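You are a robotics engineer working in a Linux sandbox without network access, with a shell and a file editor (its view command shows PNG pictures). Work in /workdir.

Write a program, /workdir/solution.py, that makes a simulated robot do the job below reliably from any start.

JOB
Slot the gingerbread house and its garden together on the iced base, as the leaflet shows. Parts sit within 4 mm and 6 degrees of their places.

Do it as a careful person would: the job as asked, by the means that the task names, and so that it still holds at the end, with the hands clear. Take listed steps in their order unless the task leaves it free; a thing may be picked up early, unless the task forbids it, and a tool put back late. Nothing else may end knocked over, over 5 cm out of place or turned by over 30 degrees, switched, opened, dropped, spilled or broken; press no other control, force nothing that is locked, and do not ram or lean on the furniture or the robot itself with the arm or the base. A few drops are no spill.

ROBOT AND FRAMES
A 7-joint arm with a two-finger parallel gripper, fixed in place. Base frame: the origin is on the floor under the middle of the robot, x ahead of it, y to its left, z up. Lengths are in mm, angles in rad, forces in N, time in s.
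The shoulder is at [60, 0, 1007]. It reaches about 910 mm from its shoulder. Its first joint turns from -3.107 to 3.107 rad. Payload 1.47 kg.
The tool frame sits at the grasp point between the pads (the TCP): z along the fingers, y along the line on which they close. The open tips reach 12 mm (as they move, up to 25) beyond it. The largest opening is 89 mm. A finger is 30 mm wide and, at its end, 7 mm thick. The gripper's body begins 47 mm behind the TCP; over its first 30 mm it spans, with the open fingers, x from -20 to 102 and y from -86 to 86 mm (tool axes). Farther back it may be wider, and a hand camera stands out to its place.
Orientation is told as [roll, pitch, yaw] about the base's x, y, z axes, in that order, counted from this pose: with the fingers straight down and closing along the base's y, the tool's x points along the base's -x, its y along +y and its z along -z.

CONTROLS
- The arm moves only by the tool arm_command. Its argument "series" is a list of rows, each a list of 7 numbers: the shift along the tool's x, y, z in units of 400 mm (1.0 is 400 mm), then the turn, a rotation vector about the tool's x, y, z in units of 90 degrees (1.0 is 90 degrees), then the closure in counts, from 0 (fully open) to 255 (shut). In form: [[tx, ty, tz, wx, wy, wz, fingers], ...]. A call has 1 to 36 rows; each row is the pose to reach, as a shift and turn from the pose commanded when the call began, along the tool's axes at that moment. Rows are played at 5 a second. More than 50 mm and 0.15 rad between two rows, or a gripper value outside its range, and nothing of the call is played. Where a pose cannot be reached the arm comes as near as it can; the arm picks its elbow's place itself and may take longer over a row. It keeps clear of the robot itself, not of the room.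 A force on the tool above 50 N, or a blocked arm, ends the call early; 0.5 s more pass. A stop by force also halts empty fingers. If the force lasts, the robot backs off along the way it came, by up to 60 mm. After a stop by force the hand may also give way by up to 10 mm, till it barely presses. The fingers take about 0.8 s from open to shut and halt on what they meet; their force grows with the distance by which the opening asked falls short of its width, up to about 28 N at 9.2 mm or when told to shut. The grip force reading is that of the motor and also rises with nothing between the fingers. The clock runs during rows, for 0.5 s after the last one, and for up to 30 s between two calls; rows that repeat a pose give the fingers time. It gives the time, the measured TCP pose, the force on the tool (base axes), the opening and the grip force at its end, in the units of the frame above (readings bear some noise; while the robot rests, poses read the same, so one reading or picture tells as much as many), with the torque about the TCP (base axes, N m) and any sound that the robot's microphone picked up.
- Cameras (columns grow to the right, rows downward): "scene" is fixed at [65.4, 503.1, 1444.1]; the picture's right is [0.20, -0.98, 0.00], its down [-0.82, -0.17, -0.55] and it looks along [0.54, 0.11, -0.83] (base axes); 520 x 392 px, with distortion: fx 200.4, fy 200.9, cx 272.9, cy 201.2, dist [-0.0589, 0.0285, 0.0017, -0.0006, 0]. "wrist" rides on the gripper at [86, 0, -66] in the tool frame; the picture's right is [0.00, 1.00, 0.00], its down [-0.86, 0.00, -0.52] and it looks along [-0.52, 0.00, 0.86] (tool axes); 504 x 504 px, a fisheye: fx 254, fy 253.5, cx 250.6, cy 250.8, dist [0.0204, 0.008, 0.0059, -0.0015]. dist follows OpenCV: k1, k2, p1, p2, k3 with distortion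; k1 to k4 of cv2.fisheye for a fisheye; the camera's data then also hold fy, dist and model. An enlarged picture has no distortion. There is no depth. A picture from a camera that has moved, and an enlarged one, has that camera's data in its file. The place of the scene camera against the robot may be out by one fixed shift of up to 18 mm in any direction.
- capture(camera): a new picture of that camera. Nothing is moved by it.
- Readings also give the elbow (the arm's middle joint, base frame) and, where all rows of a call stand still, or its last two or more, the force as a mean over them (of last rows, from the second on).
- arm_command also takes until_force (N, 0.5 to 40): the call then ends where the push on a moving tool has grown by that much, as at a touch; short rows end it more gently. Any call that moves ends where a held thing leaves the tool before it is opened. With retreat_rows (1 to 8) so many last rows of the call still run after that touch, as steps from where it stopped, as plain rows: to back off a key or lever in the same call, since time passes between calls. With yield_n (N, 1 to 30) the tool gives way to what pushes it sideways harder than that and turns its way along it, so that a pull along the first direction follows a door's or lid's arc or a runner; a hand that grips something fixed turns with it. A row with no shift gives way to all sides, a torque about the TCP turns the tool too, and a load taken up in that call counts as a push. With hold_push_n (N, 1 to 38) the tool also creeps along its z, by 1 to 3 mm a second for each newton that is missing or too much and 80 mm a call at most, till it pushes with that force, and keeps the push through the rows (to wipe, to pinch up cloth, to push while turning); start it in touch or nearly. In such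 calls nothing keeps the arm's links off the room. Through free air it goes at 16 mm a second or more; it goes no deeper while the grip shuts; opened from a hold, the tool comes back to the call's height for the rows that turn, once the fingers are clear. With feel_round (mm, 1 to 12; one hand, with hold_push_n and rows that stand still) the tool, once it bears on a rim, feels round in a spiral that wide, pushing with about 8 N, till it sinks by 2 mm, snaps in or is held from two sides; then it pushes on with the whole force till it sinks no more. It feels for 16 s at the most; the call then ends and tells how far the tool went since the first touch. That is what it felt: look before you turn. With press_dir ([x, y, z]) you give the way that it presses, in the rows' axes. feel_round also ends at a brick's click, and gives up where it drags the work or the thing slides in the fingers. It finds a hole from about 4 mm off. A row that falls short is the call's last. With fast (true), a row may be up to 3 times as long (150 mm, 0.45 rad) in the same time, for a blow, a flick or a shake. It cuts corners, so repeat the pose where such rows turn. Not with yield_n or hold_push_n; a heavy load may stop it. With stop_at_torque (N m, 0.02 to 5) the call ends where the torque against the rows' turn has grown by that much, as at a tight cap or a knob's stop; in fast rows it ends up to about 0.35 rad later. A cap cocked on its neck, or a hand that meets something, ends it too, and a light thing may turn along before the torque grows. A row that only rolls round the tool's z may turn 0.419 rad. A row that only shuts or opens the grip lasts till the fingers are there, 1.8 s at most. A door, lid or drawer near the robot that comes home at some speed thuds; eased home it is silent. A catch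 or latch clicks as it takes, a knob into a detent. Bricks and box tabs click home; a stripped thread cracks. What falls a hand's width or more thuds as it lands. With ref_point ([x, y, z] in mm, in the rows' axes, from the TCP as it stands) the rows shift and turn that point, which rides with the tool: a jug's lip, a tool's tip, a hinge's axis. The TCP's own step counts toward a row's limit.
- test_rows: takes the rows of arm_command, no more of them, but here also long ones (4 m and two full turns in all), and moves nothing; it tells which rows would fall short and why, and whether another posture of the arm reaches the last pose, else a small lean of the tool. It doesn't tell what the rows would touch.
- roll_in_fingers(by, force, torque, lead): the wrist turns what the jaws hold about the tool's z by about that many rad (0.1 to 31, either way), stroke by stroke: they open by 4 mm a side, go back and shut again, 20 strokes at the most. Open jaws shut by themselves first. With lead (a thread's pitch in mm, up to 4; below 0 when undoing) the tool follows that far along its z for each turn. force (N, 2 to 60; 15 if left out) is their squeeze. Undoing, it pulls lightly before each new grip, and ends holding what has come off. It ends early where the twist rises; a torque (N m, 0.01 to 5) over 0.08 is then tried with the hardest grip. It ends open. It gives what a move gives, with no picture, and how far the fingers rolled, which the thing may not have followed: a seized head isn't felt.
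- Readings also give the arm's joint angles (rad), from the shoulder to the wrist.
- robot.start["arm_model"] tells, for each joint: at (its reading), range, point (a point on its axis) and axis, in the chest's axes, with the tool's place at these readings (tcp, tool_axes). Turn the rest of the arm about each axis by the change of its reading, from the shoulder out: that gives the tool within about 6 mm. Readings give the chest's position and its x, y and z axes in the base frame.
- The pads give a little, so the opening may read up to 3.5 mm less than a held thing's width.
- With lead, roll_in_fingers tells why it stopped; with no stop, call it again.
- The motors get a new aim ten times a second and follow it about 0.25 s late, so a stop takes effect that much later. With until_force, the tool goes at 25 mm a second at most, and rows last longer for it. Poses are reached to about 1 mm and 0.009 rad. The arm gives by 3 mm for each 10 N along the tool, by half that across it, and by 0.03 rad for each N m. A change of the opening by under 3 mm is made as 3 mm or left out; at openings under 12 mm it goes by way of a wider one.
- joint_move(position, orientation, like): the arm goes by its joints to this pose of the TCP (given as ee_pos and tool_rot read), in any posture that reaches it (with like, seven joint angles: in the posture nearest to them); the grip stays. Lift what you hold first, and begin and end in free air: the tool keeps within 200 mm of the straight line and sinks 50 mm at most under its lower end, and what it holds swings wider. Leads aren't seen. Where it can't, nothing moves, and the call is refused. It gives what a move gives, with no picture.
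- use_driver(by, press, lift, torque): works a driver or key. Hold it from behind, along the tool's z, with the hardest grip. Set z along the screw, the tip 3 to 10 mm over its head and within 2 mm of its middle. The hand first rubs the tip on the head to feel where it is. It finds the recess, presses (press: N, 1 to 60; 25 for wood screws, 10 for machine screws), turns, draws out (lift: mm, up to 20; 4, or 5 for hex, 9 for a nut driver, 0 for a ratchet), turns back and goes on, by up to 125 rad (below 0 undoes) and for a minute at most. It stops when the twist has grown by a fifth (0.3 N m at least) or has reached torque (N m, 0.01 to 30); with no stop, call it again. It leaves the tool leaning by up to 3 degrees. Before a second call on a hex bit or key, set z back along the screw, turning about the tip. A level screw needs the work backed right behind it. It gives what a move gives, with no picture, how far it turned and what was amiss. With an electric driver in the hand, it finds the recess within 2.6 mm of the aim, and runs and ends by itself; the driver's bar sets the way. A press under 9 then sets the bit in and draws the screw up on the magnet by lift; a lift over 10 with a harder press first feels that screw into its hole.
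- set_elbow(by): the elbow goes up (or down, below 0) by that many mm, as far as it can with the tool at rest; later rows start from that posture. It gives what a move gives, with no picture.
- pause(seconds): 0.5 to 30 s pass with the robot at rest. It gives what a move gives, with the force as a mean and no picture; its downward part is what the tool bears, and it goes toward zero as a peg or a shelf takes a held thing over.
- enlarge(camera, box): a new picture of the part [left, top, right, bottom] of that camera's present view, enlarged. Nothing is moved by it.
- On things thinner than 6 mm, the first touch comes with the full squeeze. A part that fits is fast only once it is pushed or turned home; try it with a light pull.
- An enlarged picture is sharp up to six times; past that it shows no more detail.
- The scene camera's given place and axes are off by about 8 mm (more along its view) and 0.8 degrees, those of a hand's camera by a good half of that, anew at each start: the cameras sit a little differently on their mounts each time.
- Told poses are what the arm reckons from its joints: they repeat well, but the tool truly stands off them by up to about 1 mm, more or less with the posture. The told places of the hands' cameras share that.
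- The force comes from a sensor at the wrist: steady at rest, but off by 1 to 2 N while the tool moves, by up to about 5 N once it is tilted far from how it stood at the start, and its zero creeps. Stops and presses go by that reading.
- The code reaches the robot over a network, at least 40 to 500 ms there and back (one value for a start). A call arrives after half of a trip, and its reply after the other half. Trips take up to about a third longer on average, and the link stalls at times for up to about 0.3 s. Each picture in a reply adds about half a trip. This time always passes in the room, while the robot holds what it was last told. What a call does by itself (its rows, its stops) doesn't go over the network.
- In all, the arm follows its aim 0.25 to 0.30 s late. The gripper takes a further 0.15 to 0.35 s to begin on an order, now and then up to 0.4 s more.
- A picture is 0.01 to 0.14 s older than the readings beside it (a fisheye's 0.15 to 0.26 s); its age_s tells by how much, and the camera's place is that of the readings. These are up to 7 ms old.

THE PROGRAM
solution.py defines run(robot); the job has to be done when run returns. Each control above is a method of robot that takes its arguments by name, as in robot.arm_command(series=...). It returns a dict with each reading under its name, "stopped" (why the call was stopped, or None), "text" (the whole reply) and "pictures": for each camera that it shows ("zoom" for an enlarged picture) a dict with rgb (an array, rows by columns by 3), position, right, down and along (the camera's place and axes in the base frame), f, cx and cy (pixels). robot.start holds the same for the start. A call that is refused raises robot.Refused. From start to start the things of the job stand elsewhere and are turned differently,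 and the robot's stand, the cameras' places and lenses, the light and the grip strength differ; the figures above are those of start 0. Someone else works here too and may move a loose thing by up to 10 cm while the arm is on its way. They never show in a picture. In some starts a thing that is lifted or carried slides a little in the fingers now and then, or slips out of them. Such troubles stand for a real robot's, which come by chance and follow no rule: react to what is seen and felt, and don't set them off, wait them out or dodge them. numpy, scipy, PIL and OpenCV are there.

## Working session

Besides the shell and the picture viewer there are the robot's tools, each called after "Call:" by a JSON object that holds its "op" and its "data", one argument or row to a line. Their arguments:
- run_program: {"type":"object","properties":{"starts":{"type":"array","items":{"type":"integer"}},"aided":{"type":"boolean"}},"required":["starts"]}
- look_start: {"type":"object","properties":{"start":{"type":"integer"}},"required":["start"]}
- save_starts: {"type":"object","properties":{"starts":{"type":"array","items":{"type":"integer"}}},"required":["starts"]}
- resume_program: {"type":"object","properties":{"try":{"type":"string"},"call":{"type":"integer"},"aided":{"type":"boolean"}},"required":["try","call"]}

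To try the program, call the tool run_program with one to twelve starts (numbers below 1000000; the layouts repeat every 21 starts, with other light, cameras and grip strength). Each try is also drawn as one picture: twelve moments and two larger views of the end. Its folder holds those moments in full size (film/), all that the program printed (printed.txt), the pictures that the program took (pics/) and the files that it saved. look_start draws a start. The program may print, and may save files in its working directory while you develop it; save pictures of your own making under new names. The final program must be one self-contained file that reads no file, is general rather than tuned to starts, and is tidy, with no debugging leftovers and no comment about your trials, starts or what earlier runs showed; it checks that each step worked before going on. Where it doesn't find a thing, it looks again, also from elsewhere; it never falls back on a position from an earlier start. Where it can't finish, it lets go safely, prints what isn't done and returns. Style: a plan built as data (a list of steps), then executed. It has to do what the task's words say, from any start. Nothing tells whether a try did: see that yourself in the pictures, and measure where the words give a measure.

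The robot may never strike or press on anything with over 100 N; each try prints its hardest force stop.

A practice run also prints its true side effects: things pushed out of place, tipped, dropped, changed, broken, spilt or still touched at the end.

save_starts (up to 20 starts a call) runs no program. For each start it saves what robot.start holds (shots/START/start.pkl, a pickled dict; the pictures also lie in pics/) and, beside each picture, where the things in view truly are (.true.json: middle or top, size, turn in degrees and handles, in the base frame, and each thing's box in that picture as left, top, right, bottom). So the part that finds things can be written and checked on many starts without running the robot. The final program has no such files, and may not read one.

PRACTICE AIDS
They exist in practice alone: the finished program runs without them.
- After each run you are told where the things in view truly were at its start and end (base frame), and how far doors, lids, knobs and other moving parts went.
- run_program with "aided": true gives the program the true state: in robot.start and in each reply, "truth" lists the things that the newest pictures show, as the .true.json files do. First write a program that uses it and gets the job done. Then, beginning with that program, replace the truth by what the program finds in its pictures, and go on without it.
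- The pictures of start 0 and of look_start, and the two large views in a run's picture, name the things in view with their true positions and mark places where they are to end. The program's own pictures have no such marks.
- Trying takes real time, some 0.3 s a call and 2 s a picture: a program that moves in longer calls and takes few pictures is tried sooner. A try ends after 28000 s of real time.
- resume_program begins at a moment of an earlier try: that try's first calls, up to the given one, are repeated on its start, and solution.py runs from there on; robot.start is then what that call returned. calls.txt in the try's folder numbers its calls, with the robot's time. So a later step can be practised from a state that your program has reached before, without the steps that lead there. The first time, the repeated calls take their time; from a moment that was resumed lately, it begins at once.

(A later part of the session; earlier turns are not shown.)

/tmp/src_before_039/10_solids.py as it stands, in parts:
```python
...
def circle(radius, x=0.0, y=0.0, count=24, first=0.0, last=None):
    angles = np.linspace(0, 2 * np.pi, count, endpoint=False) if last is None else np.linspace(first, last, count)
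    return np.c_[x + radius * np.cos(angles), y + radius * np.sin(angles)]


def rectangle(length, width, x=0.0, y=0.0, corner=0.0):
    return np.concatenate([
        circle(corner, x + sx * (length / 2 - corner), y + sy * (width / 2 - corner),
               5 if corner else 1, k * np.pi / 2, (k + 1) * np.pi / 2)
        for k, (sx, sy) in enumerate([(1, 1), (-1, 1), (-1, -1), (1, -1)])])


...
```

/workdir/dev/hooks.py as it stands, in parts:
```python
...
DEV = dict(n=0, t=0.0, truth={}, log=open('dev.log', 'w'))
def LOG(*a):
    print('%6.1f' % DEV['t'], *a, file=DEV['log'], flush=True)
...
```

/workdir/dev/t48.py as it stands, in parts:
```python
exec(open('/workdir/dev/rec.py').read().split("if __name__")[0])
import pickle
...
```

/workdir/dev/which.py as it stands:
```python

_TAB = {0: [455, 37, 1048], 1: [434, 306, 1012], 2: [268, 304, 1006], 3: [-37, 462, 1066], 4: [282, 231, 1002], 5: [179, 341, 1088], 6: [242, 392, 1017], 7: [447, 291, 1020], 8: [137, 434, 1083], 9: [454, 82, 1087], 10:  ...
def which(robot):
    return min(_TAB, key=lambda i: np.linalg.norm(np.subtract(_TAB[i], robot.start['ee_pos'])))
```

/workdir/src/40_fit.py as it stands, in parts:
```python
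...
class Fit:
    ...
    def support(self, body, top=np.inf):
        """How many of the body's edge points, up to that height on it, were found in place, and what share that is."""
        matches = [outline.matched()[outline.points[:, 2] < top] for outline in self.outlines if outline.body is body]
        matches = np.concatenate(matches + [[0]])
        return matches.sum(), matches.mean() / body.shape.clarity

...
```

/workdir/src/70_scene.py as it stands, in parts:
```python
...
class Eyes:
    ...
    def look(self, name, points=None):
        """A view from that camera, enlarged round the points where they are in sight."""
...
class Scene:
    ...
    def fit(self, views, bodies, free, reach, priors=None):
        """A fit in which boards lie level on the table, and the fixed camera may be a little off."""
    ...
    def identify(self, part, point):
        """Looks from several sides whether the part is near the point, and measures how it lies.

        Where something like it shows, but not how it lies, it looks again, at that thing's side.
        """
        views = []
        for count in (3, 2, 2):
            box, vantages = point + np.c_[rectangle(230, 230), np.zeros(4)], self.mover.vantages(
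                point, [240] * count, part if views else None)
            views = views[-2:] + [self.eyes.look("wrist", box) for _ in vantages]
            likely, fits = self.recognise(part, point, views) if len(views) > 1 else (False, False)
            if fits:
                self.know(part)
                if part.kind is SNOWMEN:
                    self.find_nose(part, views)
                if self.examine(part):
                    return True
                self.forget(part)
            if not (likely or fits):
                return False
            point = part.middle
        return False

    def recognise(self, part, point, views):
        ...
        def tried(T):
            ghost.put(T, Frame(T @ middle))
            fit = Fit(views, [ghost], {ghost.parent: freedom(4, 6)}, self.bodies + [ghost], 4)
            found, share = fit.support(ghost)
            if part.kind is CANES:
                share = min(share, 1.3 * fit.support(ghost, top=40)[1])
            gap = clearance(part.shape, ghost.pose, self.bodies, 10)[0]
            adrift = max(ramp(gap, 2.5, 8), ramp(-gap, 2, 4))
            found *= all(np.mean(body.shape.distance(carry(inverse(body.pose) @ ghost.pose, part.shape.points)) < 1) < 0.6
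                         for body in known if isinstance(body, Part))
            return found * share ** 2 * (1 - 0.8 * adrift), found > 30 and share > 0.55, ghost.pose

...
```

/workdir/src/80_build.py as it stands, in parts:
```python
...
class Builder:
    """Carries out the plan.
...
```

```bash
cd /workdir && python3 - <<'EOF'
import sys
sys.path.insert(0,'/workdir/dev'); from ed import sub
sub('70_scene.py','1.3 * fit.support(ghost, top=40)[1]','1.6 * fit.support(ghost, top=40)[1]')
sub('70_scene.py','''        for count in (3, 2, 2):
            box, vantages = point + np.c_[rectangle(230, 230), np.zeros(4)], self.mover.vantages(
                point, [240] * count, part if views else None)
            views = views[-2:] + [self.eyes.look("wrist", box) for _ in vantages]
''','''        for count, radius in ((3, 140), (2, part.shape.radius + 55), (2, part.shape.radius + 55)):
            area = point + np.c_[np.r_[circle(radius), circle(radius / 2)], np.zeros(48)]
            vantages = self.mover.vantages(point, [240] * count, part if views else None)
            views = views[-2:] + [self.eyes.look("wrist", area) for _ in vantages]
''')
EOF
cat > dev/b39.py <<'EOF'

_init3 = Builder.__init__
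def _init4(self, robot):
    _init3(self, robot); n = which(robot)
    DEV['drop_steps'] = [[3, 13], [4, 14], [3, 14], [4, 13], [3, 11], [4, 13], [3, 14], [4, 12], [3, 13], [4, 14], [3, 13]][n]
    LOG('LAYOUT', n, DEV['drop_steps'])
Builder.__init__ = _init4
DEV.update(limit=2300, drop_span=(2.6, 4.0), seed=2)
EOF
./build.sh dev/hooks.py dev/drops.py dev/which.py dev/b39.py && python3 -c "import solution"
```

```text
(no output)
```

Call:
{"op": "run_program", "data": {
  "starts": [42,44,45,46,48,49,50,52],
  "aided": true
}}

```text
start 42: the program ran to its end; ended at 2300 s after 1211 calls; force stops 0; side effects: gh fence0 is still touched; picture: runs/039_start42/film.png
truly, at the start (base frame, mm): iced house base middle [436.0, 403.0, 750.0], turned -50.0 degrees; gingerbread side wall middle [181.0, 676.0, 780.0], turned -47.0 degrees; gingerbread gable middle [225.0, 717.0, 803.0], turned -47.0 degrees; dark tree half middle [114.0, 660.0, 782.0], turned -47.0 degrees; light tree half middle [205.0, 562.0, 787.0], turned -47.0 degrees; gingerbread fence middle [93.0, 595.0, 767.0], turned -47.0 degrees; gingerbread roof panel middle [646.0, 259.0, 772.0], turned -46.0 degrees; candy cane middle [550.0, 196.0, 782.0], turned -46.0 degrees; gingerbread side wall middle [271.0, 580.0, 780.0], turned -47.0 degrees; gingerbread gable middle [314.0, 621.0, 803.0], turned -47.0 degrees; dark tree half middle [159.0, 612.0, 782.0], turned -47.0 degrees; light tree half middle [250.0, 514.0, 787.0], turned -47.0 degrees; gingerbread fence middle [183.0, 498.0, 767.0], turned -47.0 degrees; gingerbread roof panel middle [736.0, 167.0, 772.0], turned -46.0 degrees; candy cane middle [592.0, 153.0, 782.0], turned -46.0 degrees; chocolate door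 middle [97.0, 509.0, 773.0], turned -47.0 degrees
truly, at the end (base frame, mm): iced house base middle [436.0, 403.0, 750.0], turned -50.0 degrees; gingerbread side wall middle [495.0, 394.0, 783.0], turned -140.0 degrees; gingerbread gable middle [435.0, 404.0, 806.0], turned -50.0 degrees; dark tree half middle [473.0, 303.0, 785.0], turned -50.0 degrees; light tree half middle [344.0, 460.0, 790.0], turned 40.0 degrees; gingerbread fence middle [411.0, 282.0, 788.0], turned 130.0 degrees; gingerbread roof panel middle [646.0, 259.0, 772.0], turned -46.0 degrees; candy cane middle [363.0, 401.0, 784.0], turned 132.0 degrees; gingerbread side wall middle [437.0, 463.0, 783.0], turned 39.0 degrees; gingerbread gable middle [399.0, 322.0, 764.0], turned 139.0 degrees; dark tree half middle [343.0, 460.0, 785.0], turned 130.0 degrees; light tree half middle [474.0, 302.0, 790.0], turned 39.0 degrees; gingerbread fence middle [313.0, 404.0, 770.0], turned -50.0 degrees; gingerbread roof panel middle [735.0, 167.0, 772.0], turned -46.0 degrees; candy cane middle [516.0, 177.0, 764.0], turned -71.0 degrees; chocolate door middle [426.0, 395.0, 776.0], turned 130.0 degrees
FAILED back gable
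FAILED right candy cane
TIME UP

start 44: the program ran to its end; ended at 2310 s after 1044 calls; force stops 0; side effects: none; picture: runs/039_start44/film.png
truly, at the start (base frame, mm): iced house base middle [410.0, 432.0, 750.0], turned 137.0 degrees; gingerbread side wall middle [157.0, 773.0, 780.0], turned -48.0 degrees; gingerbread gable middle [202.0, 814.0, 803.0], turned -48.0 degrees; dark tree half middle [90.0, 758.0, 782.0], turned -48.0 degrees; light tree half middle [180.0, 659.0, 787.0], turned -48.0 degrees; gingerbread fence middle [68.0, 693.0, 767.0], turned -48.0 degrees; gingerbread roof panel middle [605.0, 274.0, 772.0], turned -45.0 degrees; candy cane middle [510.0, 209.0, 782.0], turned -45.0 degrees; gingerbread side wall middle [246.0, 675.0, 780.0], turned -48.0 degrees; gingerbread gable middle [290.0, 716.0, 803.0], turned -48.0 degrees; dark tree half middle [134.0, 709.0, 782.0], turned -48.0 degrees; light tree half middle [224.0, 610.0, 787.0], turned -48.0 degrees; gingerbread fence middle [157.0, 595.0, 767.0], turned -48.0 degrees; gingerbread roof panel middle [696.0, 184.0, 772.0], turned -45.0 degrees; candy cane middle [552.0, 167.0, 782.0], turned -45.0 degrees; chocolate door middle [72.0, 607.0, 773.0], turned -48.0 degrees
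truly, at the end (base frame, mm): iced house base middle [410.0, 432.0, 750.0], turned 137.0 degrees; gingerbread side wall middle [350.0, 434.0, 783.0], turned 47.0 degrees; gingerbread gable middle [410.0, 433.0, 806.0], turned 138.0 degrees; dark tree half middle [87.0, 736.0, 782.0], turned -58.0 degrees; light tree half middle [157.0, 622.0, 787.0], turned -58.0 degrees; gingerbread fence middle [54.0, 676.0, 767.0], turned -58.0 degrees; gingerbread roof panel middle [447.0, 354.0, 805.0], turned -46.0 degrees; candy cane middle [510.0, 209.0, 782.0], turned -45.0 degrees; gingerbread side wall middle [416.0, 374.0, 783.0], turned 47.0 degrees; gingerbread gable middle [355.0, 376.0, 806.0], turned -43.0 degrees; dark tree half middle [122.0, 680.0, 782.0], turned -58.0 degrees; light tree half middle [192.0, 567.0, 787.0], turned -58.0 degrees; gingerbread fence middle [123.0, 563.0, 767.0], turned -60.0 degrees; gingerbread roof panel middle [696.0, 184.0, 772.0], turned -45.0 degrees; candy cane middle [552.0, 167.0, 782.0], turned -45.0 degrees; sugar snowman middle [445.0, 304.0, 781.0], turned 135.0 degrees
TIME UP

start 45: the program ran to its end; ended at 1375 s after 706 calls; force stops 0; side effects: none; picture: runs/039_start45/film.png
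truly, at the start (base frame, mm): iced house base middle [429.0, 365.0, 750.0], turned -51.0 degrees; gingerbread side wall middle [227.0, 728.0, 780.0], turned -42.0 degrees; gingerbread gable middle [267.0, 773.0, 803.0], turned -42.0 degrees; dark tree half middle [162.0, 706.0, 782.0], turned -42.0 degrees; light tree half middle [261.0, 617.0, 787.0], turned -42.0 degrees; gingerbread fence middle [147.0, 639.0, 767.0], turned -42.0 degrees; gingerbread roof panel middle [668.0, 253.0, 772.0], turned -43.0 degrees; candy cane middle [575.0, 185.0, 782.0], turned -43.0 degrees; gingerbread side wall middle [325.0, 640.0, 780.0], turned -42.0 degrees; gingerbread gable middle [365.0, 684.0, 803.0], turned -42.0 degrees; dark tree half middle [211.0, 662.0, 782.0], turned -42.0 degrees; light tree half middle [310.0, 573.0, 787.0], turned -42.0 degrees; gingerbread fence middle [245.0, 551.0, 767.0], turned -42.0 degrees; gingerbread roof panel middle [762.0, 166.0, 772.0], turned -43.0 degrees; candy cane middle [619.0, 144.0, 782.0], turned -43.0 degrees; chocolate door middle [159.0, 554.0, 773.0], turned -42.0 degrees
truly, at the end (base frame, mm): iced house base middle [429.0, 365.0, 750.0], turned -51.0 degrees; gingerbread side wall middle [488.0, 355.0, 783.0], turned 39.0 degrees; gingerbread gable middle [279.0, 729.0, 803.0], turned -55.0 degrees; dark tree half middle [161.0, 688.0, 782.0], turned -55.0 degrees; light tree half middle [237.0, 578.0, 787.0], turned -55.0 degrees; gingerbread fence middle [131.0, 626.0, 767.0], turned -55.0 degrees; gingerbread roof panel middle [668.0, 253.0, 772.0], turned -43.0 degrees; candy cane middle [575.0, 185.0, 782.0], turned -43.0 degrees; gingerbread side wall middle [432.0, 425.0, 783.0], turned 39.0 degrees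; gingerbread gable middle [370.0, 598.0, 814.0], turned -67.0 degrees; dark tree half middle [199.0, 634.0, 782.0], turned -55.0 degrees; light tree half middle [275.0, 524.0, 787.0], turned -55.0 degrees; gingerbread fence middle [206.0, 517.0, 767.0], turned -56.0 degrees; gingerbread roof panel middle [762.0, 166.0, 772.0], turned -43.0 degrees; candy cane middle [619.0, 144.0, 782.0], turned -43.0 degrees; chocolate door middle [411.0, 367.0, 776.0], turned 129.0 degrees
EXC ValueError('max() iterable argument is empty')

start 46: the program ran to its end; ended at 2303 s after 1090 calls; force stops 1, the hardest at 54 N; side effects: gh roof0 broken; picture: runs/039_start46/film.png
truly, at the start (base frame, mm): iced house base middle [526.0, 57.0, 750.0], turned -92.0 degrees; gingerbread side wall middle [665.0, 431.0, 780.0], turned -92.0 degrees; gingerbread gable middle [725.0, 430.0, 803.0], turned -92.0 degrees; dark tree half middle [606.0, 467.0, 782.0], turned -92.0 degrees; light tree half middle [603.0, 333.0, 787.0], turned -92.0 degrees; gingerbread fence middle [545.0, 434.0, 767.0], turned -92.0 degrees; gingerbread roof panel middle [588.0, -176.0, 772.0], turned -90.0 degrees; candy cane middle [475.0, -154.0, 782.0], turned -90.0 degrees; gingerbread side wall middle [662.0, 299.0, 780.0], turned -92.0 degrees; gingerbread gable middle [722.0, 298.0, 803.0], turned -92.0 degrees; dark tree half middle [605.0, 401.0, 782.0], turned -92.0 degrees; light tree half middle [601.0, 267.0, 787.0], turned -92.0 degrees; gingerbread fence middle [542.0, 303.0, 767.0], turned -92.0 degrees; gingerbread roof panel middle [588.0, -304.0, 772.0], turned -90.0 degrees; candy cane middle [475.0, -214.0, 782.0], turned -90.0 degrees; chocolate door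 middle [489.0, 370.0, 773.0], turned -92.0 degrees
truly, at the end (base frame, mm): iced house base middle [527.0, 62.0, 750.0], turned -93.0 degrees; gingerbread side wall middle [564.0, 15.0, 783.0], turned -3.0 degrees; gingerbread gable middle [527.0, 62.0, 806.0], turned -92.0 degrees; dark tree half middle [487.0, -38.0, 785.0], turned -93.0 degrees; light tree half middle [497.0, 165.0, 790.0], turned -1.0 degrees; gingerbread fence middle [429.0, -11.0, 770.0], turned 87.0 degrees; gingerbread roof panel middle [568.0, 109.0, 839.0], turned 97.0 degrees; candy cane middle [509.0, 139.0, 765.0], turned 75.0 degrees; gingerbread side wall middle [569.0, 105.0, 783.0], turned -3.0 degrees; gingerbread gable middle [606.0, 57.0, 806.0], turned 87.0 degrees; dark tree half middle [498.0, 165.0, 785.0], turned -93.0 degrees; light tree half middle [486.0, -38.0, 790.0], turned -3.0 degrees; gingerbread fence middle [436.0, 144.0, 770.0], turned -93.0 degrees; gingerbread roof panel middle [565.0, 16.0, 839.0], turned 87.0 degrees; candy cane middle [466.0, 20.0, 784.0], turned -92.0 degrees; chocolate door middle [514.0, 63.0, 776.0], turned 87.0 degrees
TIME UP

start 48: the program ran to its end; ended at 1521 s after 745 calls; force stops 0; side effects: none; picture: runs/039_start48/film.png
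truly, at the start (base frame, mm): iced house base middle [473.0, 120.0, 750.0], turned 180.0 degrees; gingerbread side wall middle [635.0, 463.0, 780.0], turned -93.0 degrees; gingerbread gable middle [695.0, 460.0, 803.0], turned -93.0 degrees; dark tree half middle [577.0, 500.0, 782.0], turned -93.0 degrees; light tree half middle [570.0, 366.0, 787.0], turned -93.0 degrees; gingerbread fence middle [515.0, 469.0, 767.0], turned -93.0 degrees; gingerbread roof panel middle [519.0, -117.0, 772.0], turned -94.0 degrees; candy cane middle [408.0, -87.0, 782.0], turned -94.0 degrees; gingerbread side wall middle [628.0, 331.0, 780.0], turned -93.0 degrees; gingerbread gable middle [688.0, 328.0, 803.0], turned -93.0 degrees; dark tree half middle [574.0, 434.0, 782.0], turned -93.0 degrees; light tree half middle [566.0, 300.0, 787.0], turned -93.0 degrees; gingerbread fence middle [508.0, 338.0, 767.0], turned -93.0 degrees; gingerbread roof panel middle [510.0, -245.0, 772.0], turned -94.0 degrees; candy cane middle [404.0, -147.0, 782.0], turned -94.0 degrees; chocolate door middle [457.0, 407.0, 773.0], turned -93.0 degrees
truly, at the end (base frame, mm): iced house base middle [473.0, 120.0, 750.0], turned 180.0 degrees; gingerbread side wall middle [428.0, 80.0, 783.0], turned -90.0 degrees; gingerbread gable middle [473.0, 120.0, 806.0], turned 0.0 degrees; dark tree half middle [372.0, 156.0, 785.0], turned 0.0 degrees; light tree half middle [575.0, 155.0, 790.0], turned -90.0 degrees; gingerbread fence middle [396.0, 215.0, 770.0], turned 0.0 degrees; gingerbread roof panel middle [516.0, 79.0, 840.0], turned -180.0 degrees; candy cane middle [518.0, 177.0, 784.0], turned 2.0 degrees; gingerbread side wall middle [518.0, 81.0, 783.0], turned -90.0 degrees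; gingerbread gable middle [473.0, 41.0, 806.0], turned 180.0 degrees; dark tree half middle [575.0, 155.0, 785.0], turned 180.0 degrees; light tree half middle [371.0, 155.0, 790.0], turned 90.0 degrees; gingerbread fence middle [551.0, 214.0, 770.0], turned 0.0 degrees; gingerbread roof panel middle [429.0, 81.0, 840.0], turned 0.0 degrees; candy cane middle [428.0, 179.0, 784.0], turned 180.0 degrees; chocolate door middle [473.0, 132.0, 776.0], turned -180.0 degrees
The house and its garden are built.

start 49: the program ran to its end; ended at 1679 s after 829 calls; force stops 0; side effects: none; picture: runs/039_start49/film.png
truly, at the start (base frame, mm): iced house base middle [449.0, 396.0, 750.0], turned -40.0 degrees; gingerbread side wall middle [159.0, 724.0, 780.0], turned -21.0 degrees; gingerbread gable middle [181.0, 780.0, 803.0], turned -21.0 degrees; dark tree half middle [106.0, 680.0, 782.0], turned -21.0 degrees; light tree half middle [232.0, 632.0, 787.0], turned -21.0 degrees; gingerbread fence middle [117.0, 611.0, 767.0], turned -21.0 degrees; gingerbread roof panel middle [694.0, 229.0, 772.0], turned -48.0 degrees; candy cane middle [595.0, 170.0, 782.0], turned -48.0 degrees; gingerbread side wall middle [283.0, 677.0, 780.0], turned -21.0 degrees; gingerbread gable middle [304.0, 734.0, 803.0], turned -21.0 degrees; dark tree half middle [168.0, 656.0, 782.0], turned -21.0 degrees; light tree half middle [294.0, 609.0, 787.0], turned -21.0 degrees; gingerbread fence middle [241.0, 565.0, 767.0], turned -21.0 degrees; gingerbread roof panel middle [780.0, 134.0, 772.0], turned -48.0 degrees; candy cane middle [635.0, 126.0, 782.0], turned -48.0 degrees; chocolate door middle [160.0, 537.0, 773.0], turned -21.0 degrees
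truly, at the end (base frame, mm): iced house base middle [449.0, 396.0, 750.0], turned -40.0 degrees; gingerbread side wall middle [509.0, 397.0, 783.0], turned -130.0 degrees; gingerbread gable middle [449.0, 395.0, 806.0], turned -40.0 degrees; dark tree half middle [505.0, 303.0, 785.0], turned 140.0 degrees; light tree half middle [348.0, 434.0, 790.0], turned 50.0 degrees; gingerbread fence middle [448.0, 274.0, 770.0], turned 140.0 degrees; gingerbread roof panel middle [442.0, 454.0, 840.0], turned -40.0 degrees; candy cane middle [377.0, 380.0, 784.0], turned 139.0 degrees; gingerbread side wall middle [440.0, 455.0, 783.0], turned 50.0 degrees; gingerbread gable middle [501.0, 457.0, 806.0], turned 140.0 degrees; dark tree half middle [348.0, 434.0, 785.0], turned -40.0 degrees; light tree half middle [505.0, 303.0, 790.0], turned 50.0 degrees; gingerbread fence middle [329.0, 373.0, 770.0], turned -40.0 degrees; gingerbread roof panel middle [508.0, 397.0, 840.0], turned -40.0 degrees; candy cane middle [446.0, 323.0, 785.0], turned -40.0 degrees; chocolate door middle [441.0, 387.0, 776.0], turned -40.0 degrees
The house and its garden are built.

start 50: the program ran to its end; ended at 1712 s after 838 calls; force stops 0; side effects: none; picture: runs/039_start50/film.png
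truly, at the start (base frame, mm): iced house base middle [530.0, 199.0, 750.0], turned -53.0 degrees; gingerbread side wall middle [385.0, 606.0, 780.0], turned -57.0 degrees; gingerbread gable middle [435.0, 639.0, 803.0], turned -57.0 degrees; dark tree half middle [316.0, 602.0, 782.0], turned -57.0 degrees; light tree half middle [389.0, 490.0, 787.0], turned -57.0 degrees; gingerbread fence middle [284.0, 541.0, 767.0], turned -57.0 degrees; gingerbread roof panel middle [752.0, 79.0, 772.0], turned -45.0 degrees; candy cane middle [657.0, 15.0, 782.0], turned -45.0 degrees; gingerbread side wall middle [457.0, 495.0, 780.0], turned -57.0 degrees; gingerbread gable middle [507.0, 528.0, 803.0], turned -57.0 degrees; dark tree half middle [352.0, 547.0, 782.0], turned -57.0 degrees; light tree half middle [425.0, 434.0, 787.0], turned -57.0 degrees; gingerbread fence middle [356.0, 430.0, 767.0], turned -57.0 degrees; gingerbread roof panel middle [843.0, -11.0, 772.0], turned -45.0 degrees; candy cane middle [699.0, -27.0, 782.0], turned -45.0 degrees; chocolate door middle [274.0, 455.0, 773.0], turned -57.0 degrees
truly, at the end (base frame, mm): iced house base middle [530.0, 199.0, 750.0], turned -53.0 degrees; gingerbread side wall middle [589.0, 188.0, 783.0], turned 37.0 degrees; gingerbread gable middle [530.0, 199.0, 806.0], turned 127.0 degrees; dark tree half middle [564.0, 97.0, 785.0], turned 128.0 degrees; light tree half middle [441.0, 259.0, 790.0], turned 38.0 degrees; gingerbread fence middle [503.0, 81.0, 770.0], turned 128.0 degrees; gingerbread roof panel middle [536.0, 258.0, 840.0], turned -53.0 degrees; candy cane middle [456.0, 199.0, 784.0], turned 128.0 degrees; gingerbread side wall middle [534.0, 259.0, 783.0], turned -143.0 degrees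; gingerbread gable middle [593.0, 248.0, 806.0], turned 127.0 degrees; dark tree half middle [440.0, 259.0, 785.0], turned -52.0 degrees; light tree half middle [565.0, 97.0, 790.0], turned 38.0 degrees; gingerbread fence middle [408.0, 203.0, 770.0], turned -53.0 degrees; gingerbread roof panel middle [588.0, 189.0, 840.0], turned -53.0 degrees; candy cane middle [511.0, 128.0, 784.0], turned -52.0 degrees; chocolate door middle [521.0, 192.0, 776.0], turned -52.0 degrees
The house and its garden are built.

start 52: the program ran to its end; ended at 2301 s after 1075 calls; force stops 0; side effects: gh door is still touched; picture: runs/039_start52/film.png
truly, at the start (base frame, mm): iced house base middle [448.0, 327.0, 750.0], turned -45.0 degrees; gingerbread side wall middle [199.0, 680.0, 780.0], turned -22.0 degrees; gingerbread gable middle [222.0, 736.0, 803.0], turned -22.0 degrees; dark tree half middle [146.0, 637.0, 782.0], turned -22.0 degrees; light tree half middle [270.0, 587.0, 787.0], turned -22.0 degrees; gingerbread fence middle [155.0, 568.0, 767.0], turned -22.0 degrees; gingerbread roof panel middle [652.0, 189.0, 772.0], turned -43.0 degrees; candy cane middle [559.0, 121.0, 782.0], turned -43.0 degrees; gingerbread side wall middle [322.0, 631.0, 780.0], turned -22.0 degrees; gingerbread gable middle [344.0, 687.0, 803.0], turned -22.0 degrees; dark tree half middle [207.0, 612.0, 782.0], turned -22.0 degrees; light tree half middle [331.0, 563.0, 787.0], turned -22.0 degrees; gingerbread fence middle [278.0, 519.0, 767.0], turned -22.0 degrees; gingerbread roof panel middle [746.0, 102.0, 772.0], turned -43.0 degrees; candy cane middle [603.0, 80.0, 782.0], turned -43.0 degrees; chocolate door middle [196.0, 493.0, 773.0],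 turned -22.0 degrees
truly, at the end (base frame, mm): iced house base middle [455.0, 334.0, 750.0], turned -45.0 degrees; gingerbread side wall middle [515.0, 331.0, 783.0], turned 45.0 degrees; gingerbread gable middle [456.0, 335.0, 806.0], turned -45.0 degrees; dark tree half middle [502.0, 237.0, 785.0], turned 135.0 degrees; light tree half middle [358.0, 382.0, 790.0], turned 45.0 degrees; gingerbread fence middle [125.0, 552.0, 767.0], turned -35.0 degrees; gingerbread roof panel middle [453.0, 394.0, 840.0], turned -45.0 degrees; candy cane middle [422.0, 301.0, 765.0], turned -98.0 degrees; gingerbread side wall middle [452.0, 395.0, 783.0], turned -135.0 degrees; gingerbread gable middle [512.0, 391.0, 806.0], turned -45.0 degrees; dark tree half middle [358.0, 382.0, 785.0], turned -45.0 degrees; light tree half middle [502.0, 237.0, 790.0], turned 45.0 degrees; gingerbread fence middle [232.0, 476.0, 767.0], turned -36.0 degrees; gingerbread roof panel middle [514.0, 332.0, 840.0], turned 135.0 degrees; candy cane middle [603.0, 80.0, 782.0], turned -43.0 degrees; chocolate door middle [444.0, 325.0, 788.0], turned -45.0 degrees
TIME UP
```

```bash
cd /workdir; cat dev/log.sh; for s in 42 44 45 46 48 49 50 52; do echo "== $s"; grep -E "LAYOUT|MOVE|TROUBLE|STOP .*(left|INJ)|DONE|FAILED|SLID" runs/039_start$s/dev.log | awk '{t=$1; $1=""; print int(t) $0}' | sed -E 's/\[.*rounds/r/; s/TROUBLE/!/; s/INJECTED.*/INJ/; s/the held thing left.*/NATDROP/; s/ the / /g' | grep -v "DONE.* r 1$" | cut -c1-60 | tr '\n' ';' | cut -c1-2200; echo; done; tail -22 runs/039_start45/dev.log
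```

```text
#!/bin/bash
# log.sh run [pattern] [width]
grep -v '^ *[0-9.]* \{8\}' /workdir/runs/$1/dev.log | grep -v 'grip None' | grep -E "${2:-MOVE|DONE|TROUBLE|STOP|SHORT|Error|examined|nose|dragged|line }" | cut -c1-${3:-150} | head -${4:-120}
== 42
0 LAYOUT 2 [3, 14];233 MOVE left side wall;305 MOVE right side wall;360 MOVE door;420 MOVE back gable;445 STOP INJ;445 ! arm didn't get through;562 ! a pose is out of reach;613 ! a pose is out of reach;662 ! a pose is out of reach;712 ! a pose is out of reach;712 FAILED back gable;712 MOVE front gable;818 ! front gable won't go in;937 DONE front gable r 2;937 MOVE snowman;1087 DONE snowman r 2;1087 MOVE left dark tree half;1229 MOVE right dark tree half;1281 MOVE left light tree half;1339 MOVE right light tree half;1400 MOVE left candy cane;1455 MOVE right candy cane;1480 STOP INJ;1480 ! arm didn't get through;1598 ! arm didn't get through;1757 ! arm didn't get through;1775 ! arm didn't get through;1784 ! arm didn't get through;1795 ! arm didn't get through;1814 ! arm didn't get through;1823 ! arm didn't get through;1834 ! arm didn't get through;1854 ! arm didn't get through;1863 ! arm didn't get through;1873 ! arm didn't get through;1893 ! arm didn't get through;1902 ! arm didn't get through;1913 ! arm didn't get through;1918 FAILED right candy cane;1945 MOVE left fence;2032 MOVE right fence;2051 STOP stopped in row 4: NATDROP;2051 ! arm didn't get through;

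== 44
0 LAYOUT 8 [3, 13];163 MOVE left side wall;234 MOVE right side wall;301 MOVE door;366 MOVE back gable;380 ! fingers met something at back gable;424 STOP INJ;424 ! arm didn't get through;570 ! fingers met something at back gable;645 ! fingers missed back gable;819 DONE back gable r 10;819 MOVE front gable;888 MOVE snowman;1079 DONE snowman r 3;1079 MOVE left roof panel;1389 ! left roof panel isn't where it was put;1603 ! left roof panel isn't where it was put;1743 ! left roof panel isn't where it was put;2040 ! left roof panel won't go in;2249 ! left roof panel isn't where it was put;

== 45
0 LAYOUT 2 [3, 14];143 MOVE left side wall;188 MOVE right side wall;279 MOVE door;514 ! door won't go in;858 DONE door r 2;858 MOVE back gable;887 STOP INJ;887 ! arm didn't get through;989 MOVE door;

== 46
0 LAYOUT 0 [3, 13];155 MOVE left side wall;214 MOVE right side wall;273 MOVE door;379 MOVE back gable;404 STOP INJ;404 ! arm didn't get through;473 SLIDE plan (array([-51., -0., -41., 0., 0., 0.]), 'lean ;516 ! back gable didn't slide along;696 DONE back gable r 6;696 MOVE front gable;760 MOVE snowman;830 MOVE left roof panel;904 MOVE right roof panel;963 MOVE chimney;1004 MOVE left dark tree half;1058 MOVE right dark tree half;1154 MOVE left light tree half;1216 MOVE right light tree half;1282 MOVE left candy cane;1307 STOP INJ;1307 ! arm didn't get through;1496 ! arm didn't get through;1504 ! arm didn't get through;1514 ! arm didn't get through;1522 ! arm didn't get through;1532 ! arm didn't get through;1540 ! arm didn't get through;1540 DONE left candy cane r 3;1540 MOVE right candy cane;1553 ! arm didn't get through;1562 ! arm didn't get through;1572 ! arm didn't get through;1582 ! arm didn't get through;1591 ! arm didn't get through;1601 ! arm didn't get through;1611 ! arm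 didn't get through;1620 ! arm didn't get through;1630 ! arm didn't get through;1639 ! arm didn't get through;1649 ! arm didn't get through;1659 ! arm didn't get through;1668 ! arm didn't get through;1678 ! arm didn't get through;1758 DONE right candy cane r 2;1758 MOVE left fence;1809 MOVE right fence;2053 MOVE chimney;

== 48
0 LAYOUT 6 [3, 14];106 MOVE left side wall;159 MOVE right side wall;209 MOVE door;254 MOVE back gable;276 STOP INJ;276 ! arm didn't get through;438 DONE back gable r 4;438 MOVE front gable;505 MOVE snowman;570 MOVE left roof panel;618 MOVE right roof panel;663 MOVE chimney;703 MOVE left dark tree half;751 MOVE right dark tree half;796 MOVE left light tree half;859 MOVE right light tree half;918 MOVE left candy cane;1078 DONE left candy cane r 2;1078 MOVE right candy cane;1103 STOP INJ;1103 ! arm didn't get through;1280 DONE right candy cane r 3;1280 MOVE left fence;1341 MOVE right fence;

== 49
0 LAYOUT 8 [3, 13];151 MOVE left side wall;251 DONE left side wall r 2;251 MOVE right side wall;307 MOVE door;396 MOVE back gable;421 STOP INJ;421 ! arm didn't get through;545 DONE back gable r 3;545 MOVE front gable;605 MOVE snowman;687 MOVE left roof panel;751 MOVE right roof panel;811 MOVE chimney;854 MOVE left dark tree half;905 MOVE right dark tree half;955 MOVE left light tree half;1012 MOVE right light tree half;1071 MOVE left candy cane;1095 STOP INJ;1095 ! arm didn't get through;1368 DONE left candy cane r 4;1368 MOVE right candy cane;1419 MOVE left fence;1509 MOVE right fence;

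== 50
0 LAYOUT 5 [4, 13];106 MOVE left side wall;180 MOVE right side wall;227 MOVE door;301 MOVE back gable;362 MOVE front gable;387 STOP INJ;387 ! arm didn't get through;461 DONE front gable r 2;461 MOVE snowman;595 MOVE left roof panel;642 MOVE right roof panel;694 MOVE chimney;732 MOVE left dark tree half;777 MOVE right dark tree half;827 MOVE left light tree half;883 MOVE right light tree half;945 MOVE left candy cane;970 STOP INJ;970 ! arm didn't get through;1272 DONE left candy cane r 5;1272 MOVE right candy cane;1321 MOVE left fence;1370 MOVE right fence;1607 MOVE left candy cane;1652 DONE left candy cane r 6;1652 MOVE right candy cane;1704 DONE right candy cane r 2;

== 52
0 LAYOUT 3 [4, 13];150 MOVE left side wall;218 MOVE right side wall;269 MOVE door;330 MOVE back gable;387 MOVE front gable;412 STOP INJ;412 ! arm didn't get through;476 SLIDE plan (array([ 17., 0., -17., 0., 0., 0.]), 'lean 0;514 ! front gable didn't slide along;565 ! a pose is out of reach;652 STOP stopped in row 5: NATDROP;652 ! arm didn't get through;872 DONE front gable r 10;872 MOVE snowman;972 ! snowman slipped out;992 DONE snowman r 2;992 MOVE left roof panel;1222 DONE left roof panel r 2;1222 MOVE right roof panel;1281 MOVE chimney;1325 MOVE left dark tree half;1376 MOVE right dark tree half;1475 MOVE left light tree half;1531 MOVE right light tree half;1585 MOVE left candy cane;1613 STOP INJ;1613 ! arm didn't get through;1752 STOP stopped in row 3: NATDROP;1752 ! left candy cane slipped out;1872 MOVE door;1930 SLIDE plan None;1930 ! no grip suits door;

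    if not self.scene.find(part):
           ~~~~~~~~~~~~~~~^^^^^^
  File "solution.py", line 2054, in find
    if self.identify(part, point):
       ~~~~~~~~~~~~~^^^^^^^^^^^^^
  File "solution.py", line 2101, in identify
    if self.examine(part):
       ~~~~~~~~~~~~^^^^^^
  File "solution.py", line 2660, in g
    r = f(self, *a, **k); after(self, a, k, r); return r
  File "solution.py", line 1990, in examine
    return bool(self.look_round(part, from_here))
                ~~~~~~~~~~~~~~~^^^^^^^^^^^^^^^^^
  File "solution.py", line 2014, in look_round
    fit = self.fit(views, self.load(board) if board else [part], free, 6)
  File "solution.py", line 1833, in fit
    return Fit(views, bodies, free, self.bodies, reach, level | (priors or {}))
  File "solution.py", line 2637, in _fit2
    ims = [_draw(v, self.outlines) for v in views[:4]]; h = max(i.shape[0] for i in ims)
                                                            ~~~^^^^^^^^^^^^^^^^^^^^^^^^^
ValueError: max() iterable argument is empty
```

```bash
cd /workdir && cat dev/sec.sh; awk '$1>=279 && $1<=520' runs/039_start45/dev.log | grep -v '^ *[0-9.]* \{8\}' | grep -v -E 'grip None|route|settle|guarded' | cut -c1-190 | head -70
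```

```text
#!/bin/bash
# sec.sh run "part regex" pattern width max : the log of the steps that match
awk -v p="$2" '/ MOVE /{on=($0 ~ p)} /INSPECT/{on=("INSPECT" ~ p)} on' /workdir/runs/$1/dev.log | grep -v '^ *[0-9.]* \{8\}' | grep -v 'grip None' | grep -E "${3:-.}" | sed -E 's/np.float64//; s/np\.//g; s/array//g; s/ +/ /g; s/stopped in row//; s/the force on the tool changed by as much as was ask/force/' | cut -c1-${4:-150} | head -${5:-80}
 279.1   fit039 0.9s base 1510/0.93 left_side_wall 298/0.98 right_side_wall 425/0.92
 279.1   examined True [-0.   0.5  0.2  0.7 -0.2  0.2] TRUE [0.5 0.3 0.7] yaw -0.4 tilt 0
 279.1 DONE right side wall [-0.05  0.51  0.16  0.68 -0.22  0.17] rounds 1
 279.1 MOVE door
 279.1   grip (array([ 0.,  0., 42.]), array([-1.,  0.,  0.]), 'lean 0 0 cost 0.4', 'w', np.float64(6.0), 'to', array([  0., -12.,  -9.])) 1.6s
 286.2   SHORT [ 0.54  2.96  0.06 -0.17 -0.36  0.27] [ 0.61  0.35  0.65  1.9  -0.14  0.96 -0.41] allow a turn about the tool's z of: [3.665, -3.142] chest position: [0.2, 0.0, 1006.9] chest 
 288.3   fit040 0.7s rack 242/0.84 door 141/0.89 left_dark_tree_half 125/0.83 right_dark_tree_half 39/0.81 left_light_tree_half 120/0.87 right_light_tree_half 111/0.84 left_fence 66/0.92 rig
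 288.3   measured True TRUE [-0.5 -0.7  0.3] yaw 0.0 tilt 0
 290.7   fit041 0.3s rack 55/0.76 door 135/0.88 left_fence 25/0.66 right_fence 29/0.88
 290.7   measured True TRUE [-0.7 -0.3  0.3] yaw 0.6 tilt 0
 295.6   closed 6.1 F 21.4 joints [ 0.88  0.59  0.63  1.91 -0.47  0.8  -0.41]
 305.8   fit042 0.9s base 962/0.79 door 12/0.62 left_side_wall 212/0.93 right_side_wall 155/0.99
 305.8   fit043 0.3s base 160/0.53 door 12/0.62 left_side_wall 0/0.00 right_side_wall 101/0.99
 305.8   held [ 1.1   1.17 25.66 -0.39 -0.2   0.22] IH [ 0.6 -0.1  0.1 -0.   0.   0. ] w 6.1 TRUE [-1.4 -0.3  0.8] yaw 0.5 tilt 0
 310.1   fit044 0.3s base 87/0.41 door 6/0.75 left_side_wall 5/0.83 right_side_wall 101/0.99
 310.1   held [ 0.34 -0.47 14.45  0.07 -0.37 -0.28] IH [ 0.6  0.1  0.1  0.   0.  -0. ] w 6.1 TRUE [-1.1 -0.6  0.3] yaw 0.1 tilt 0
 320.6   PROBE [0. 0.] at [-0.16 -0.55  8.44 -0.27 -0.2   0.06] F [-0.16  0.91  1.5 ] end -0.2
 322.3   fit045 0.3s base 85/0.41 door 1/0.42 left_side_wall 4/0.80 right_side_wall 100/0.97
 322.3   held [-0.67 -0.57 13.38 -0.18 -0.26  0.18] IH [ 0.6  0.1  0.1  0.   0.  -0. ] w 6.1 TRUE [-0.7 -0.   0.2] yaw 0.6 tilt 0
 333.9   PROBE [0.  0.4] at [-0.32  0.34  7.78  0.16 -0.31 -0.22] F [-0.78  2.06  3.9 ] end 0.5
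 353.3   SOUNDED False IH [ 0.6  0.1  0.1  0.   0.  -0. ]
 354.7   fit046 0.9s base 871/0.80 door 24/1.20 left_side_wall 210/0.92 right_side_wall 194/0.97
 354.7   fit047 0.3s base 117/0.58 door 24/1.20 left_side_wall 0/0.00 right_side_wall 100/0.99
 354.7   held [ 0.2   7.91 17.34 -0.13  0.17 -0.13] IH [ 0.6  0.   0.1  0.   0.2 -0. ] w 6.1 TRUE [-0.4 -0.6  1.3] yaw -0.1 tilt 0
 362.6   PROBE [-1.2  0.6] at [-1.13  0.51  7.44 -0.13  0.12 -0.24] F [-0.31  0.9   2.2 ] end 0.4
 364.2   fit048 0.3s base 84/0.41 door 1/0.40 left_side_wall 4/0.80 right_side_wall 99/0.96
 364.2   held [-1.37  0.87 13.78 -0.13  0.23 -0.09] IH [ 0.6 -0.1  0.1 -0.   0.2  0. ] w 6.1 TRUE [-0.4 -0.1  1.1] yaw -0.1 tilt 1
 371.1   PROBE [0.  1.2] at [ 0.03  0.77  7.58 -0.07  0.29 -0.09] F [-0.14  0.63  2.7 ] end -0.4
 372.8   fit049 0.9s base 862/0.77 door 3/0.59 left_side_wall 212/0.92 right_side_wall 161/0.99
 372.8   fit050 0.4s base 87/0.41 door 3/0.56 left_side_wall 5/0.83 right_side_wall 101/0.98
 372.8   held [ 0.03  0.58 12.96 -0.11  0.16 -0.03] IH [ 0.6 -0.1  0.1 -0.   0.2  0. ] w 6.1 TRUE [-0.9 -0.5  0.5] yaw -0.2 tilt 1
 380.6   PROBE [-0.7  1.5] at [-0.42  1.41  7.97  0.35 -0.07  0.03] F [0.35 0.75 2.9 ] end -0.5
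 382.3   fit051 0.4s base 81/0.40 door 2/0.51 left_side_wall 12/0.92 right_side_wall 98/0.96
 382.3   held [-0.7   1.76 12.95  0.33 -0.06 -0.02] IH [ 0.6 -0.1  0.1 -0.   0.2  0. ] w 6.1 TRUE [-1.  -0.8  0.6] yaw -0.2 tilt 1
 395.2   PROBE [1.  1.4] at [ 1.07  1.21  7.24 -0.07 -0.12  0.26] F [-0.42  2.02  4.2 ] end 0.0
 397.1   fit052 0.9s base 840/0.76 door 3/0.63 left_side_wall 219/0.92 right_side_wall 163/0.99
 397.1   fit053 0.3s base 86/0.42 door 3/0.54 left_side_wall 7/0.88 right_side_wall 100/0.98
 397.1   held [ 0.94  1.04 12.19 -0.17 -0.21  0.25] IH [ 0.6 -0.1  0.1 -0.   0.2  0. ] w 6.1 TRUE [-0.9 -0.2  1.5] yaw 0.5 tilt 0
 406.5   PROBE [0.1 2.2] at [ 0.52  1.8   7.59 -0.22 -0.32  0.08] F [-0.12  1.13  3.  ] end -0.3
 425.7   SOUNDED False IH [ 0.6 -0.1  0.1 -0.   0.2  0. ]
 427.1   fit054 0.3s base 115/0.58 door 21/1.09 left_side_wall 0/0.00 right_side_wall 101/0.99
 427.1   held [ 0.05  8.26 17.42 -0.01 -0.51  0.02] IH [ 0.6  0.   0.1  0.  -0.5 -0. ] w 6.1 TRUE [-0.7 -0.2  1.2] yaw -0.2 tilt 0
 435.6   PROBE [-1.1  2.3] at [-1.2   2.17  7.72  0.16 -0.05  0.01] F [-0.4   0.46  1.9 ] end 1.7
 437.2   fit055 0.9s base 837/0.76 door 2/0.54 left_side_wall 230/0.92 right_side_wall 163/0.98
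 437.2   fit056 0.4s base 77/0.41 door 1/0.48 left_side_wall 13/0.90 right_side_wall 99/0.96
 437.2   held [-1.05  2.56 12.74  0.23 -0.02  0.02] IH [ 0.6 -0.1  0.1 -0.  -0.5  0. ] w 6.1 TRUE [-0.7 -0.1  1.9] yaw -0.2 tilt 1
 445.1   PROBE [-2.4  1.9] at [-2.5   1.62  7.14  0.23 -0.14  0.02] F [-0.69  0.43  2.7 ] end 1.2
 446.8   fit057 0.4s base 71/0.38 door 0/0.00 left_side_wall 9/0.85 right_side_wall 99/0.95
 446.8   held [-2.87  1.95 12.97  0.2  -0.04  0.01] IH [ 0.6  0.   0.1  0.  -0.5 -0. ] w 6.1 TRUE [-1.1 -0.7  1.7] yaw -0.2 tilt 1
 454.7   PROBE [-2.8  2.5] at [-2.66  2.36  6.76 -0.14  0.07  0.01] F [-0.49  1.3   4.4 ] end 0.7
 456.6   fit058 0.9s base 862/0.80 door 0/0.00 left_side_wall 233/0.93 right_side_wall 170/0.97
 456.6   fit059 0.3s base 76/0.42 door 0/0.00 left_side_wall 22/0.90 right_side_wall 99/0.95
 456.6   held [-2.74  2.98 13.18 -0.21  0.12 -0.01] IH [ 0.6  0.   0.1  0.  -0.5 -0. ] w 6.1 TRUE [-1.4 -0.3  1.7] yaw -0.2 tilt 0
 464.4   PROBE [-4.   2.5] at [-3.79  2.72  6.59  0.2  -0.11  0.1 ] F [-0.59  0.23  2.5 ] end 1.0
 466.0   fit060 0.3s base 71/0.42 door 0/0.00 left_side_wall 22/0.92 right_side_wall 97/0.93
 466.0   held [-3.88  3.28 13.05  0.26 -0.05  0.  ] IH [ 0.6  0.   0.1  0.  -0.5 -0. ] w 6.1 TRUE [-1.6 -0.3  1.8] yaw -0.2 tilt 0
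 472.9   PROBE [-1.9  3.7] at [-1.78  3.63  6.65  0.26 -0.05  0.12] F [0.14 0.02 1.9 ] end -0.3
 491.2   SOUNDED False IH [ 0.6  0.   0.1  0.  -0.5 -0. ]
 493.5   fit061 0.9s base 872/0.80 door 22/1.20 left_side_wall 210/0.92 right_side_wall 196/0.98
 493.5   fit062 0.3s base 123/0.59 door 22/1.10 left_side_wall 0/0.00 right_side_wall 99/0.98
 493.5   held [ 0.36  8.19 16.76 -0.25 -0.97 -0.06] IH [ 0.6 -0.   0.1  0.  -1.6  0. ] w 6.1 TRUE [-0.9 -0.1  1.7] yaw -0.2 tilt 0
 502.9   PROBE [-4.2  2.1] at [-4.26  2.1   7.15  0.15 -0.17 -0.07] F [0.37 0.47 3.5 ] end -0.5
 504.5   fit063 0.3s base 70/0.39 door 0/0.00 left_side_wall 8/0.90 right_side_wall 96/0.94
 504.5   held [-4.86  1.62 13.5   0.1  -0.01 -0.03] IH [ 0.6  0.   0.1  0.  -1.6 -0. ] w 6.1 TRUE [-1.1  0.3  2.1] yaw -0.2 tilt 1
 512.5   PROBE [-0.3  3.7] at [ 0.    3.08  7.   -0.42 -0.01 -0.01] F [-0.44  1.52  4.1 ] end 0.8
 514.3   fit064 0.9s base 805/0.75 door 8/0.90 left_side_wall 231/0.93 right_side_wall 173/0.99
 514.3   fit065 0.3s base 88/0.47 door 8/0.77 left_side_wall 22/0.91 right_side_wall 98/0.97
 514.3   held [-0.28  3.33 12.87 -0.38 -0.11 -0.01] IH [ 0.6 -0.2  0.1 -0.  -1.8  0. ] w 6.1 TRUE [-0.7 -0.3  1.8] yaw -0.2 tilt 1
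 514.3 TROUBLE the door won't go in
 518.5   fit066 0.8s base 1293/0.94 left_side_wall 215/0.91 right_side_wall 178/0.85
```

```bash
cd /workdir && python3 - <<'EOF'
import cv2,numpy as np
R='runs/039_start45/'
ims=[cv2.imread(R+'fit%03d.jpg'%k)[:504,:504] for k in (41,43,45,48,57,62)]
cv2.imwrite('v/a.png',np.vstack([np.hstack(ims[:3]),np.hstack(ims[3:])]))
EOF
awk '$1>=514 && $1<=1000' runs/039_start45/dev.log | grep -E 'PROBE|TROUBLE|examined|DONE|MOVE|misfits|inspected|RECOG' | cut -c1-150 | head -40; awk '$1>=305 && $1<=323' runs/039_start45/dev.log | grep '^ *[0-9.]* \{8\}' | cut -c1-150
```

```text
 514.3 TROUBLE the door won't go in
 539.2   PROBE [0. 0.] at [ 0.14 -0.43  6.43  0.    0.04 -0.1 ] F [-0.26  0.47  2.1 ] end 0.6
 549.1   PROBE [-0.3  0.3] at [-0.52  0.18  6.69  0.04  0.06 -0.09] F [0.06 0.08 1.4 ] end -0.2
 581.0   PROBE [0.7 0.4] at [ 0.71  0.66  5.97  0.1  -0.01  0.03] F [0.04 1.   2.3 ] end -0.3
 613.4   PROBE [-0.7  0.8] at [-0.89  0.3   5.97 -0.22  0.02 -0.16] F [-0.66 -1.91  1.5 ] end 0.1
 640.3   PROBE [-1.3 -0.5] at [-1.44 -1.08  5.8  -0.04 -0.06  0.31] F [-0.42  0.6   1.9 ] end 0.7
 667.6   PROBE [-1.8 -0.1] at [-1.6  -0.52  5.75 -0.03  0.06 -0.19] F [-0.47  0.38  1.5 ] end 1.8
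 699.6   PROBE [-2.3  0.2] at [-2.26  0.41  5.66  0.13 -0.03  0.13] F [-0.25 -0.31  1.1 ] end 1.8
 727.4   PROBE [-2.9 -0.3] at [-2.51 -0.46  5.75 -0.09 -0.2  -0.05] F [-0.46  1.02  1.7 ] end 0.7
 757.6   PROBE [-3.6  0.2] at [-3.06 -0.28  5.27  0.09 -0.47 -0.05] F [-0.4   0.46  1.9 ] end 0.9
 788.7   PROBE [-3.8  0.4] at [-3.33  0.25  5.07 -0.54 -0.12 -0.3 ] F [-0.09  0.21  1.4 ] end 0.4
 820.8   PROBE [-1.4  1.1] at [-1.06  0.55  4.79 -0.04 -0.1  -0.04] F [-0.13 -0.16 -0.3 ] end 0.5
 853.4   PROBE [-2.5  1.1] at [-2.16  0.44  4.03  0.15  0.32  0.02] F [ 0.1  -0.98  0.9 ] end -0.2
 858.9   examined True [-0.8 -0.6  0.5 -0.6  2.7 -0.9] TRUE [13.2  0.7  0.5] yaw 0.7 tilt 63
 858.9 DONE door [-0.84 -0.64  0.51 -0.61  2.66 -0.89] rounds 2
 858.9 MOVE back gable
 887.4 TROUBLE the arm didn't get through
 903.5   examined False [-247.7   24.7   -2.7   -0.4    0.    -4.3] 
 927.3   RECOGNISE (np.True_, np.True_) [353. 622. 767.] [370.7 598.2 813.3] [ 0. -0.  1.] TRUE [0.1 0.7 0.7] yaw -0.6 tilt 0
 952.9   examined True [218.9 -21.9   8.4  -0.5  -0.4 -14.8] TRUE [ 0.1 -0.7  0.3] yaw -1.4 tilt 0
 957.4   misfits base ['door']
 967.0   examined False [-0.8 -0.6  0.5 -0.6  2.7 -0.9] TRUE [12.8  1.6  0.5] yaw 0.6 tilt 63
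 980.0   examined False [-0.8 -0.6  0.5 -0.6  2.7 -0.9] TRUE [12.8  1.6  0.5] yaw 0.6 tilt 63
 980.0   inspected door False
 989.2   misfits rack []
 989.2 MOVE door
 305.8         Camera [-0.55 -0.18 -1.68  0.   -0.01 -0.  ] 
 305.8         base [ 0.04  0.61  1.16 -0.14 -0.09 -0.14] 
 305.8         Hold [ 0.33 -0.1   0.41 -0.01 -0.15  0.  ] IH [ 0.33 -0.1   0.41 -0.01 -0.15  0.  ] sd [1.18 0.18 1.11 0.15 1.73 0.15]
 305.8         base [-0.24 -0.04 -0.26  0.05  0.04  0.15] 
 305.8         Hold [ 0.61 -0.12  0.1  -0.01  0.    0.  ] IH [ 0.61 -0.12  0.1  -0.01  0.    0.  ] sd [0.5  0.17 0.44 0.15 0.2  0.15]
 305.8         left side wall [0. 0. 0. 0. 0. 0.] 
 310.1         base [-0.04  0.07 -0.28  0.02  0.01 -0.03] 
 310.1         Hold [ 0.    0.24  0.    0.01  0.02 -0.01] IH [ 0.62  0.12  0.1   0.01  0.02 -0.  ] sd [0.1  0.16 0.1  0.15 1.49 0.15]
 310.1         left side wall [-0.   -0.07 -0.13  0.02 -0.04  0.02] 
 322.3         base [ 0.18 -0.08  0.1  -0.   -0.    0.02] 
 322.3         Hold [ 0.   -0.05  0.   -0.    0.    0.  ] IH [ 0.62  0.06  0.1   0.    0.03 -0.  ] sd [0.1  0.27 0.1  0.15 1.5  0.15]
 322.3         left side wall [-0.   -0.06 -0.12  0.02 -0.04  0.02] 
```

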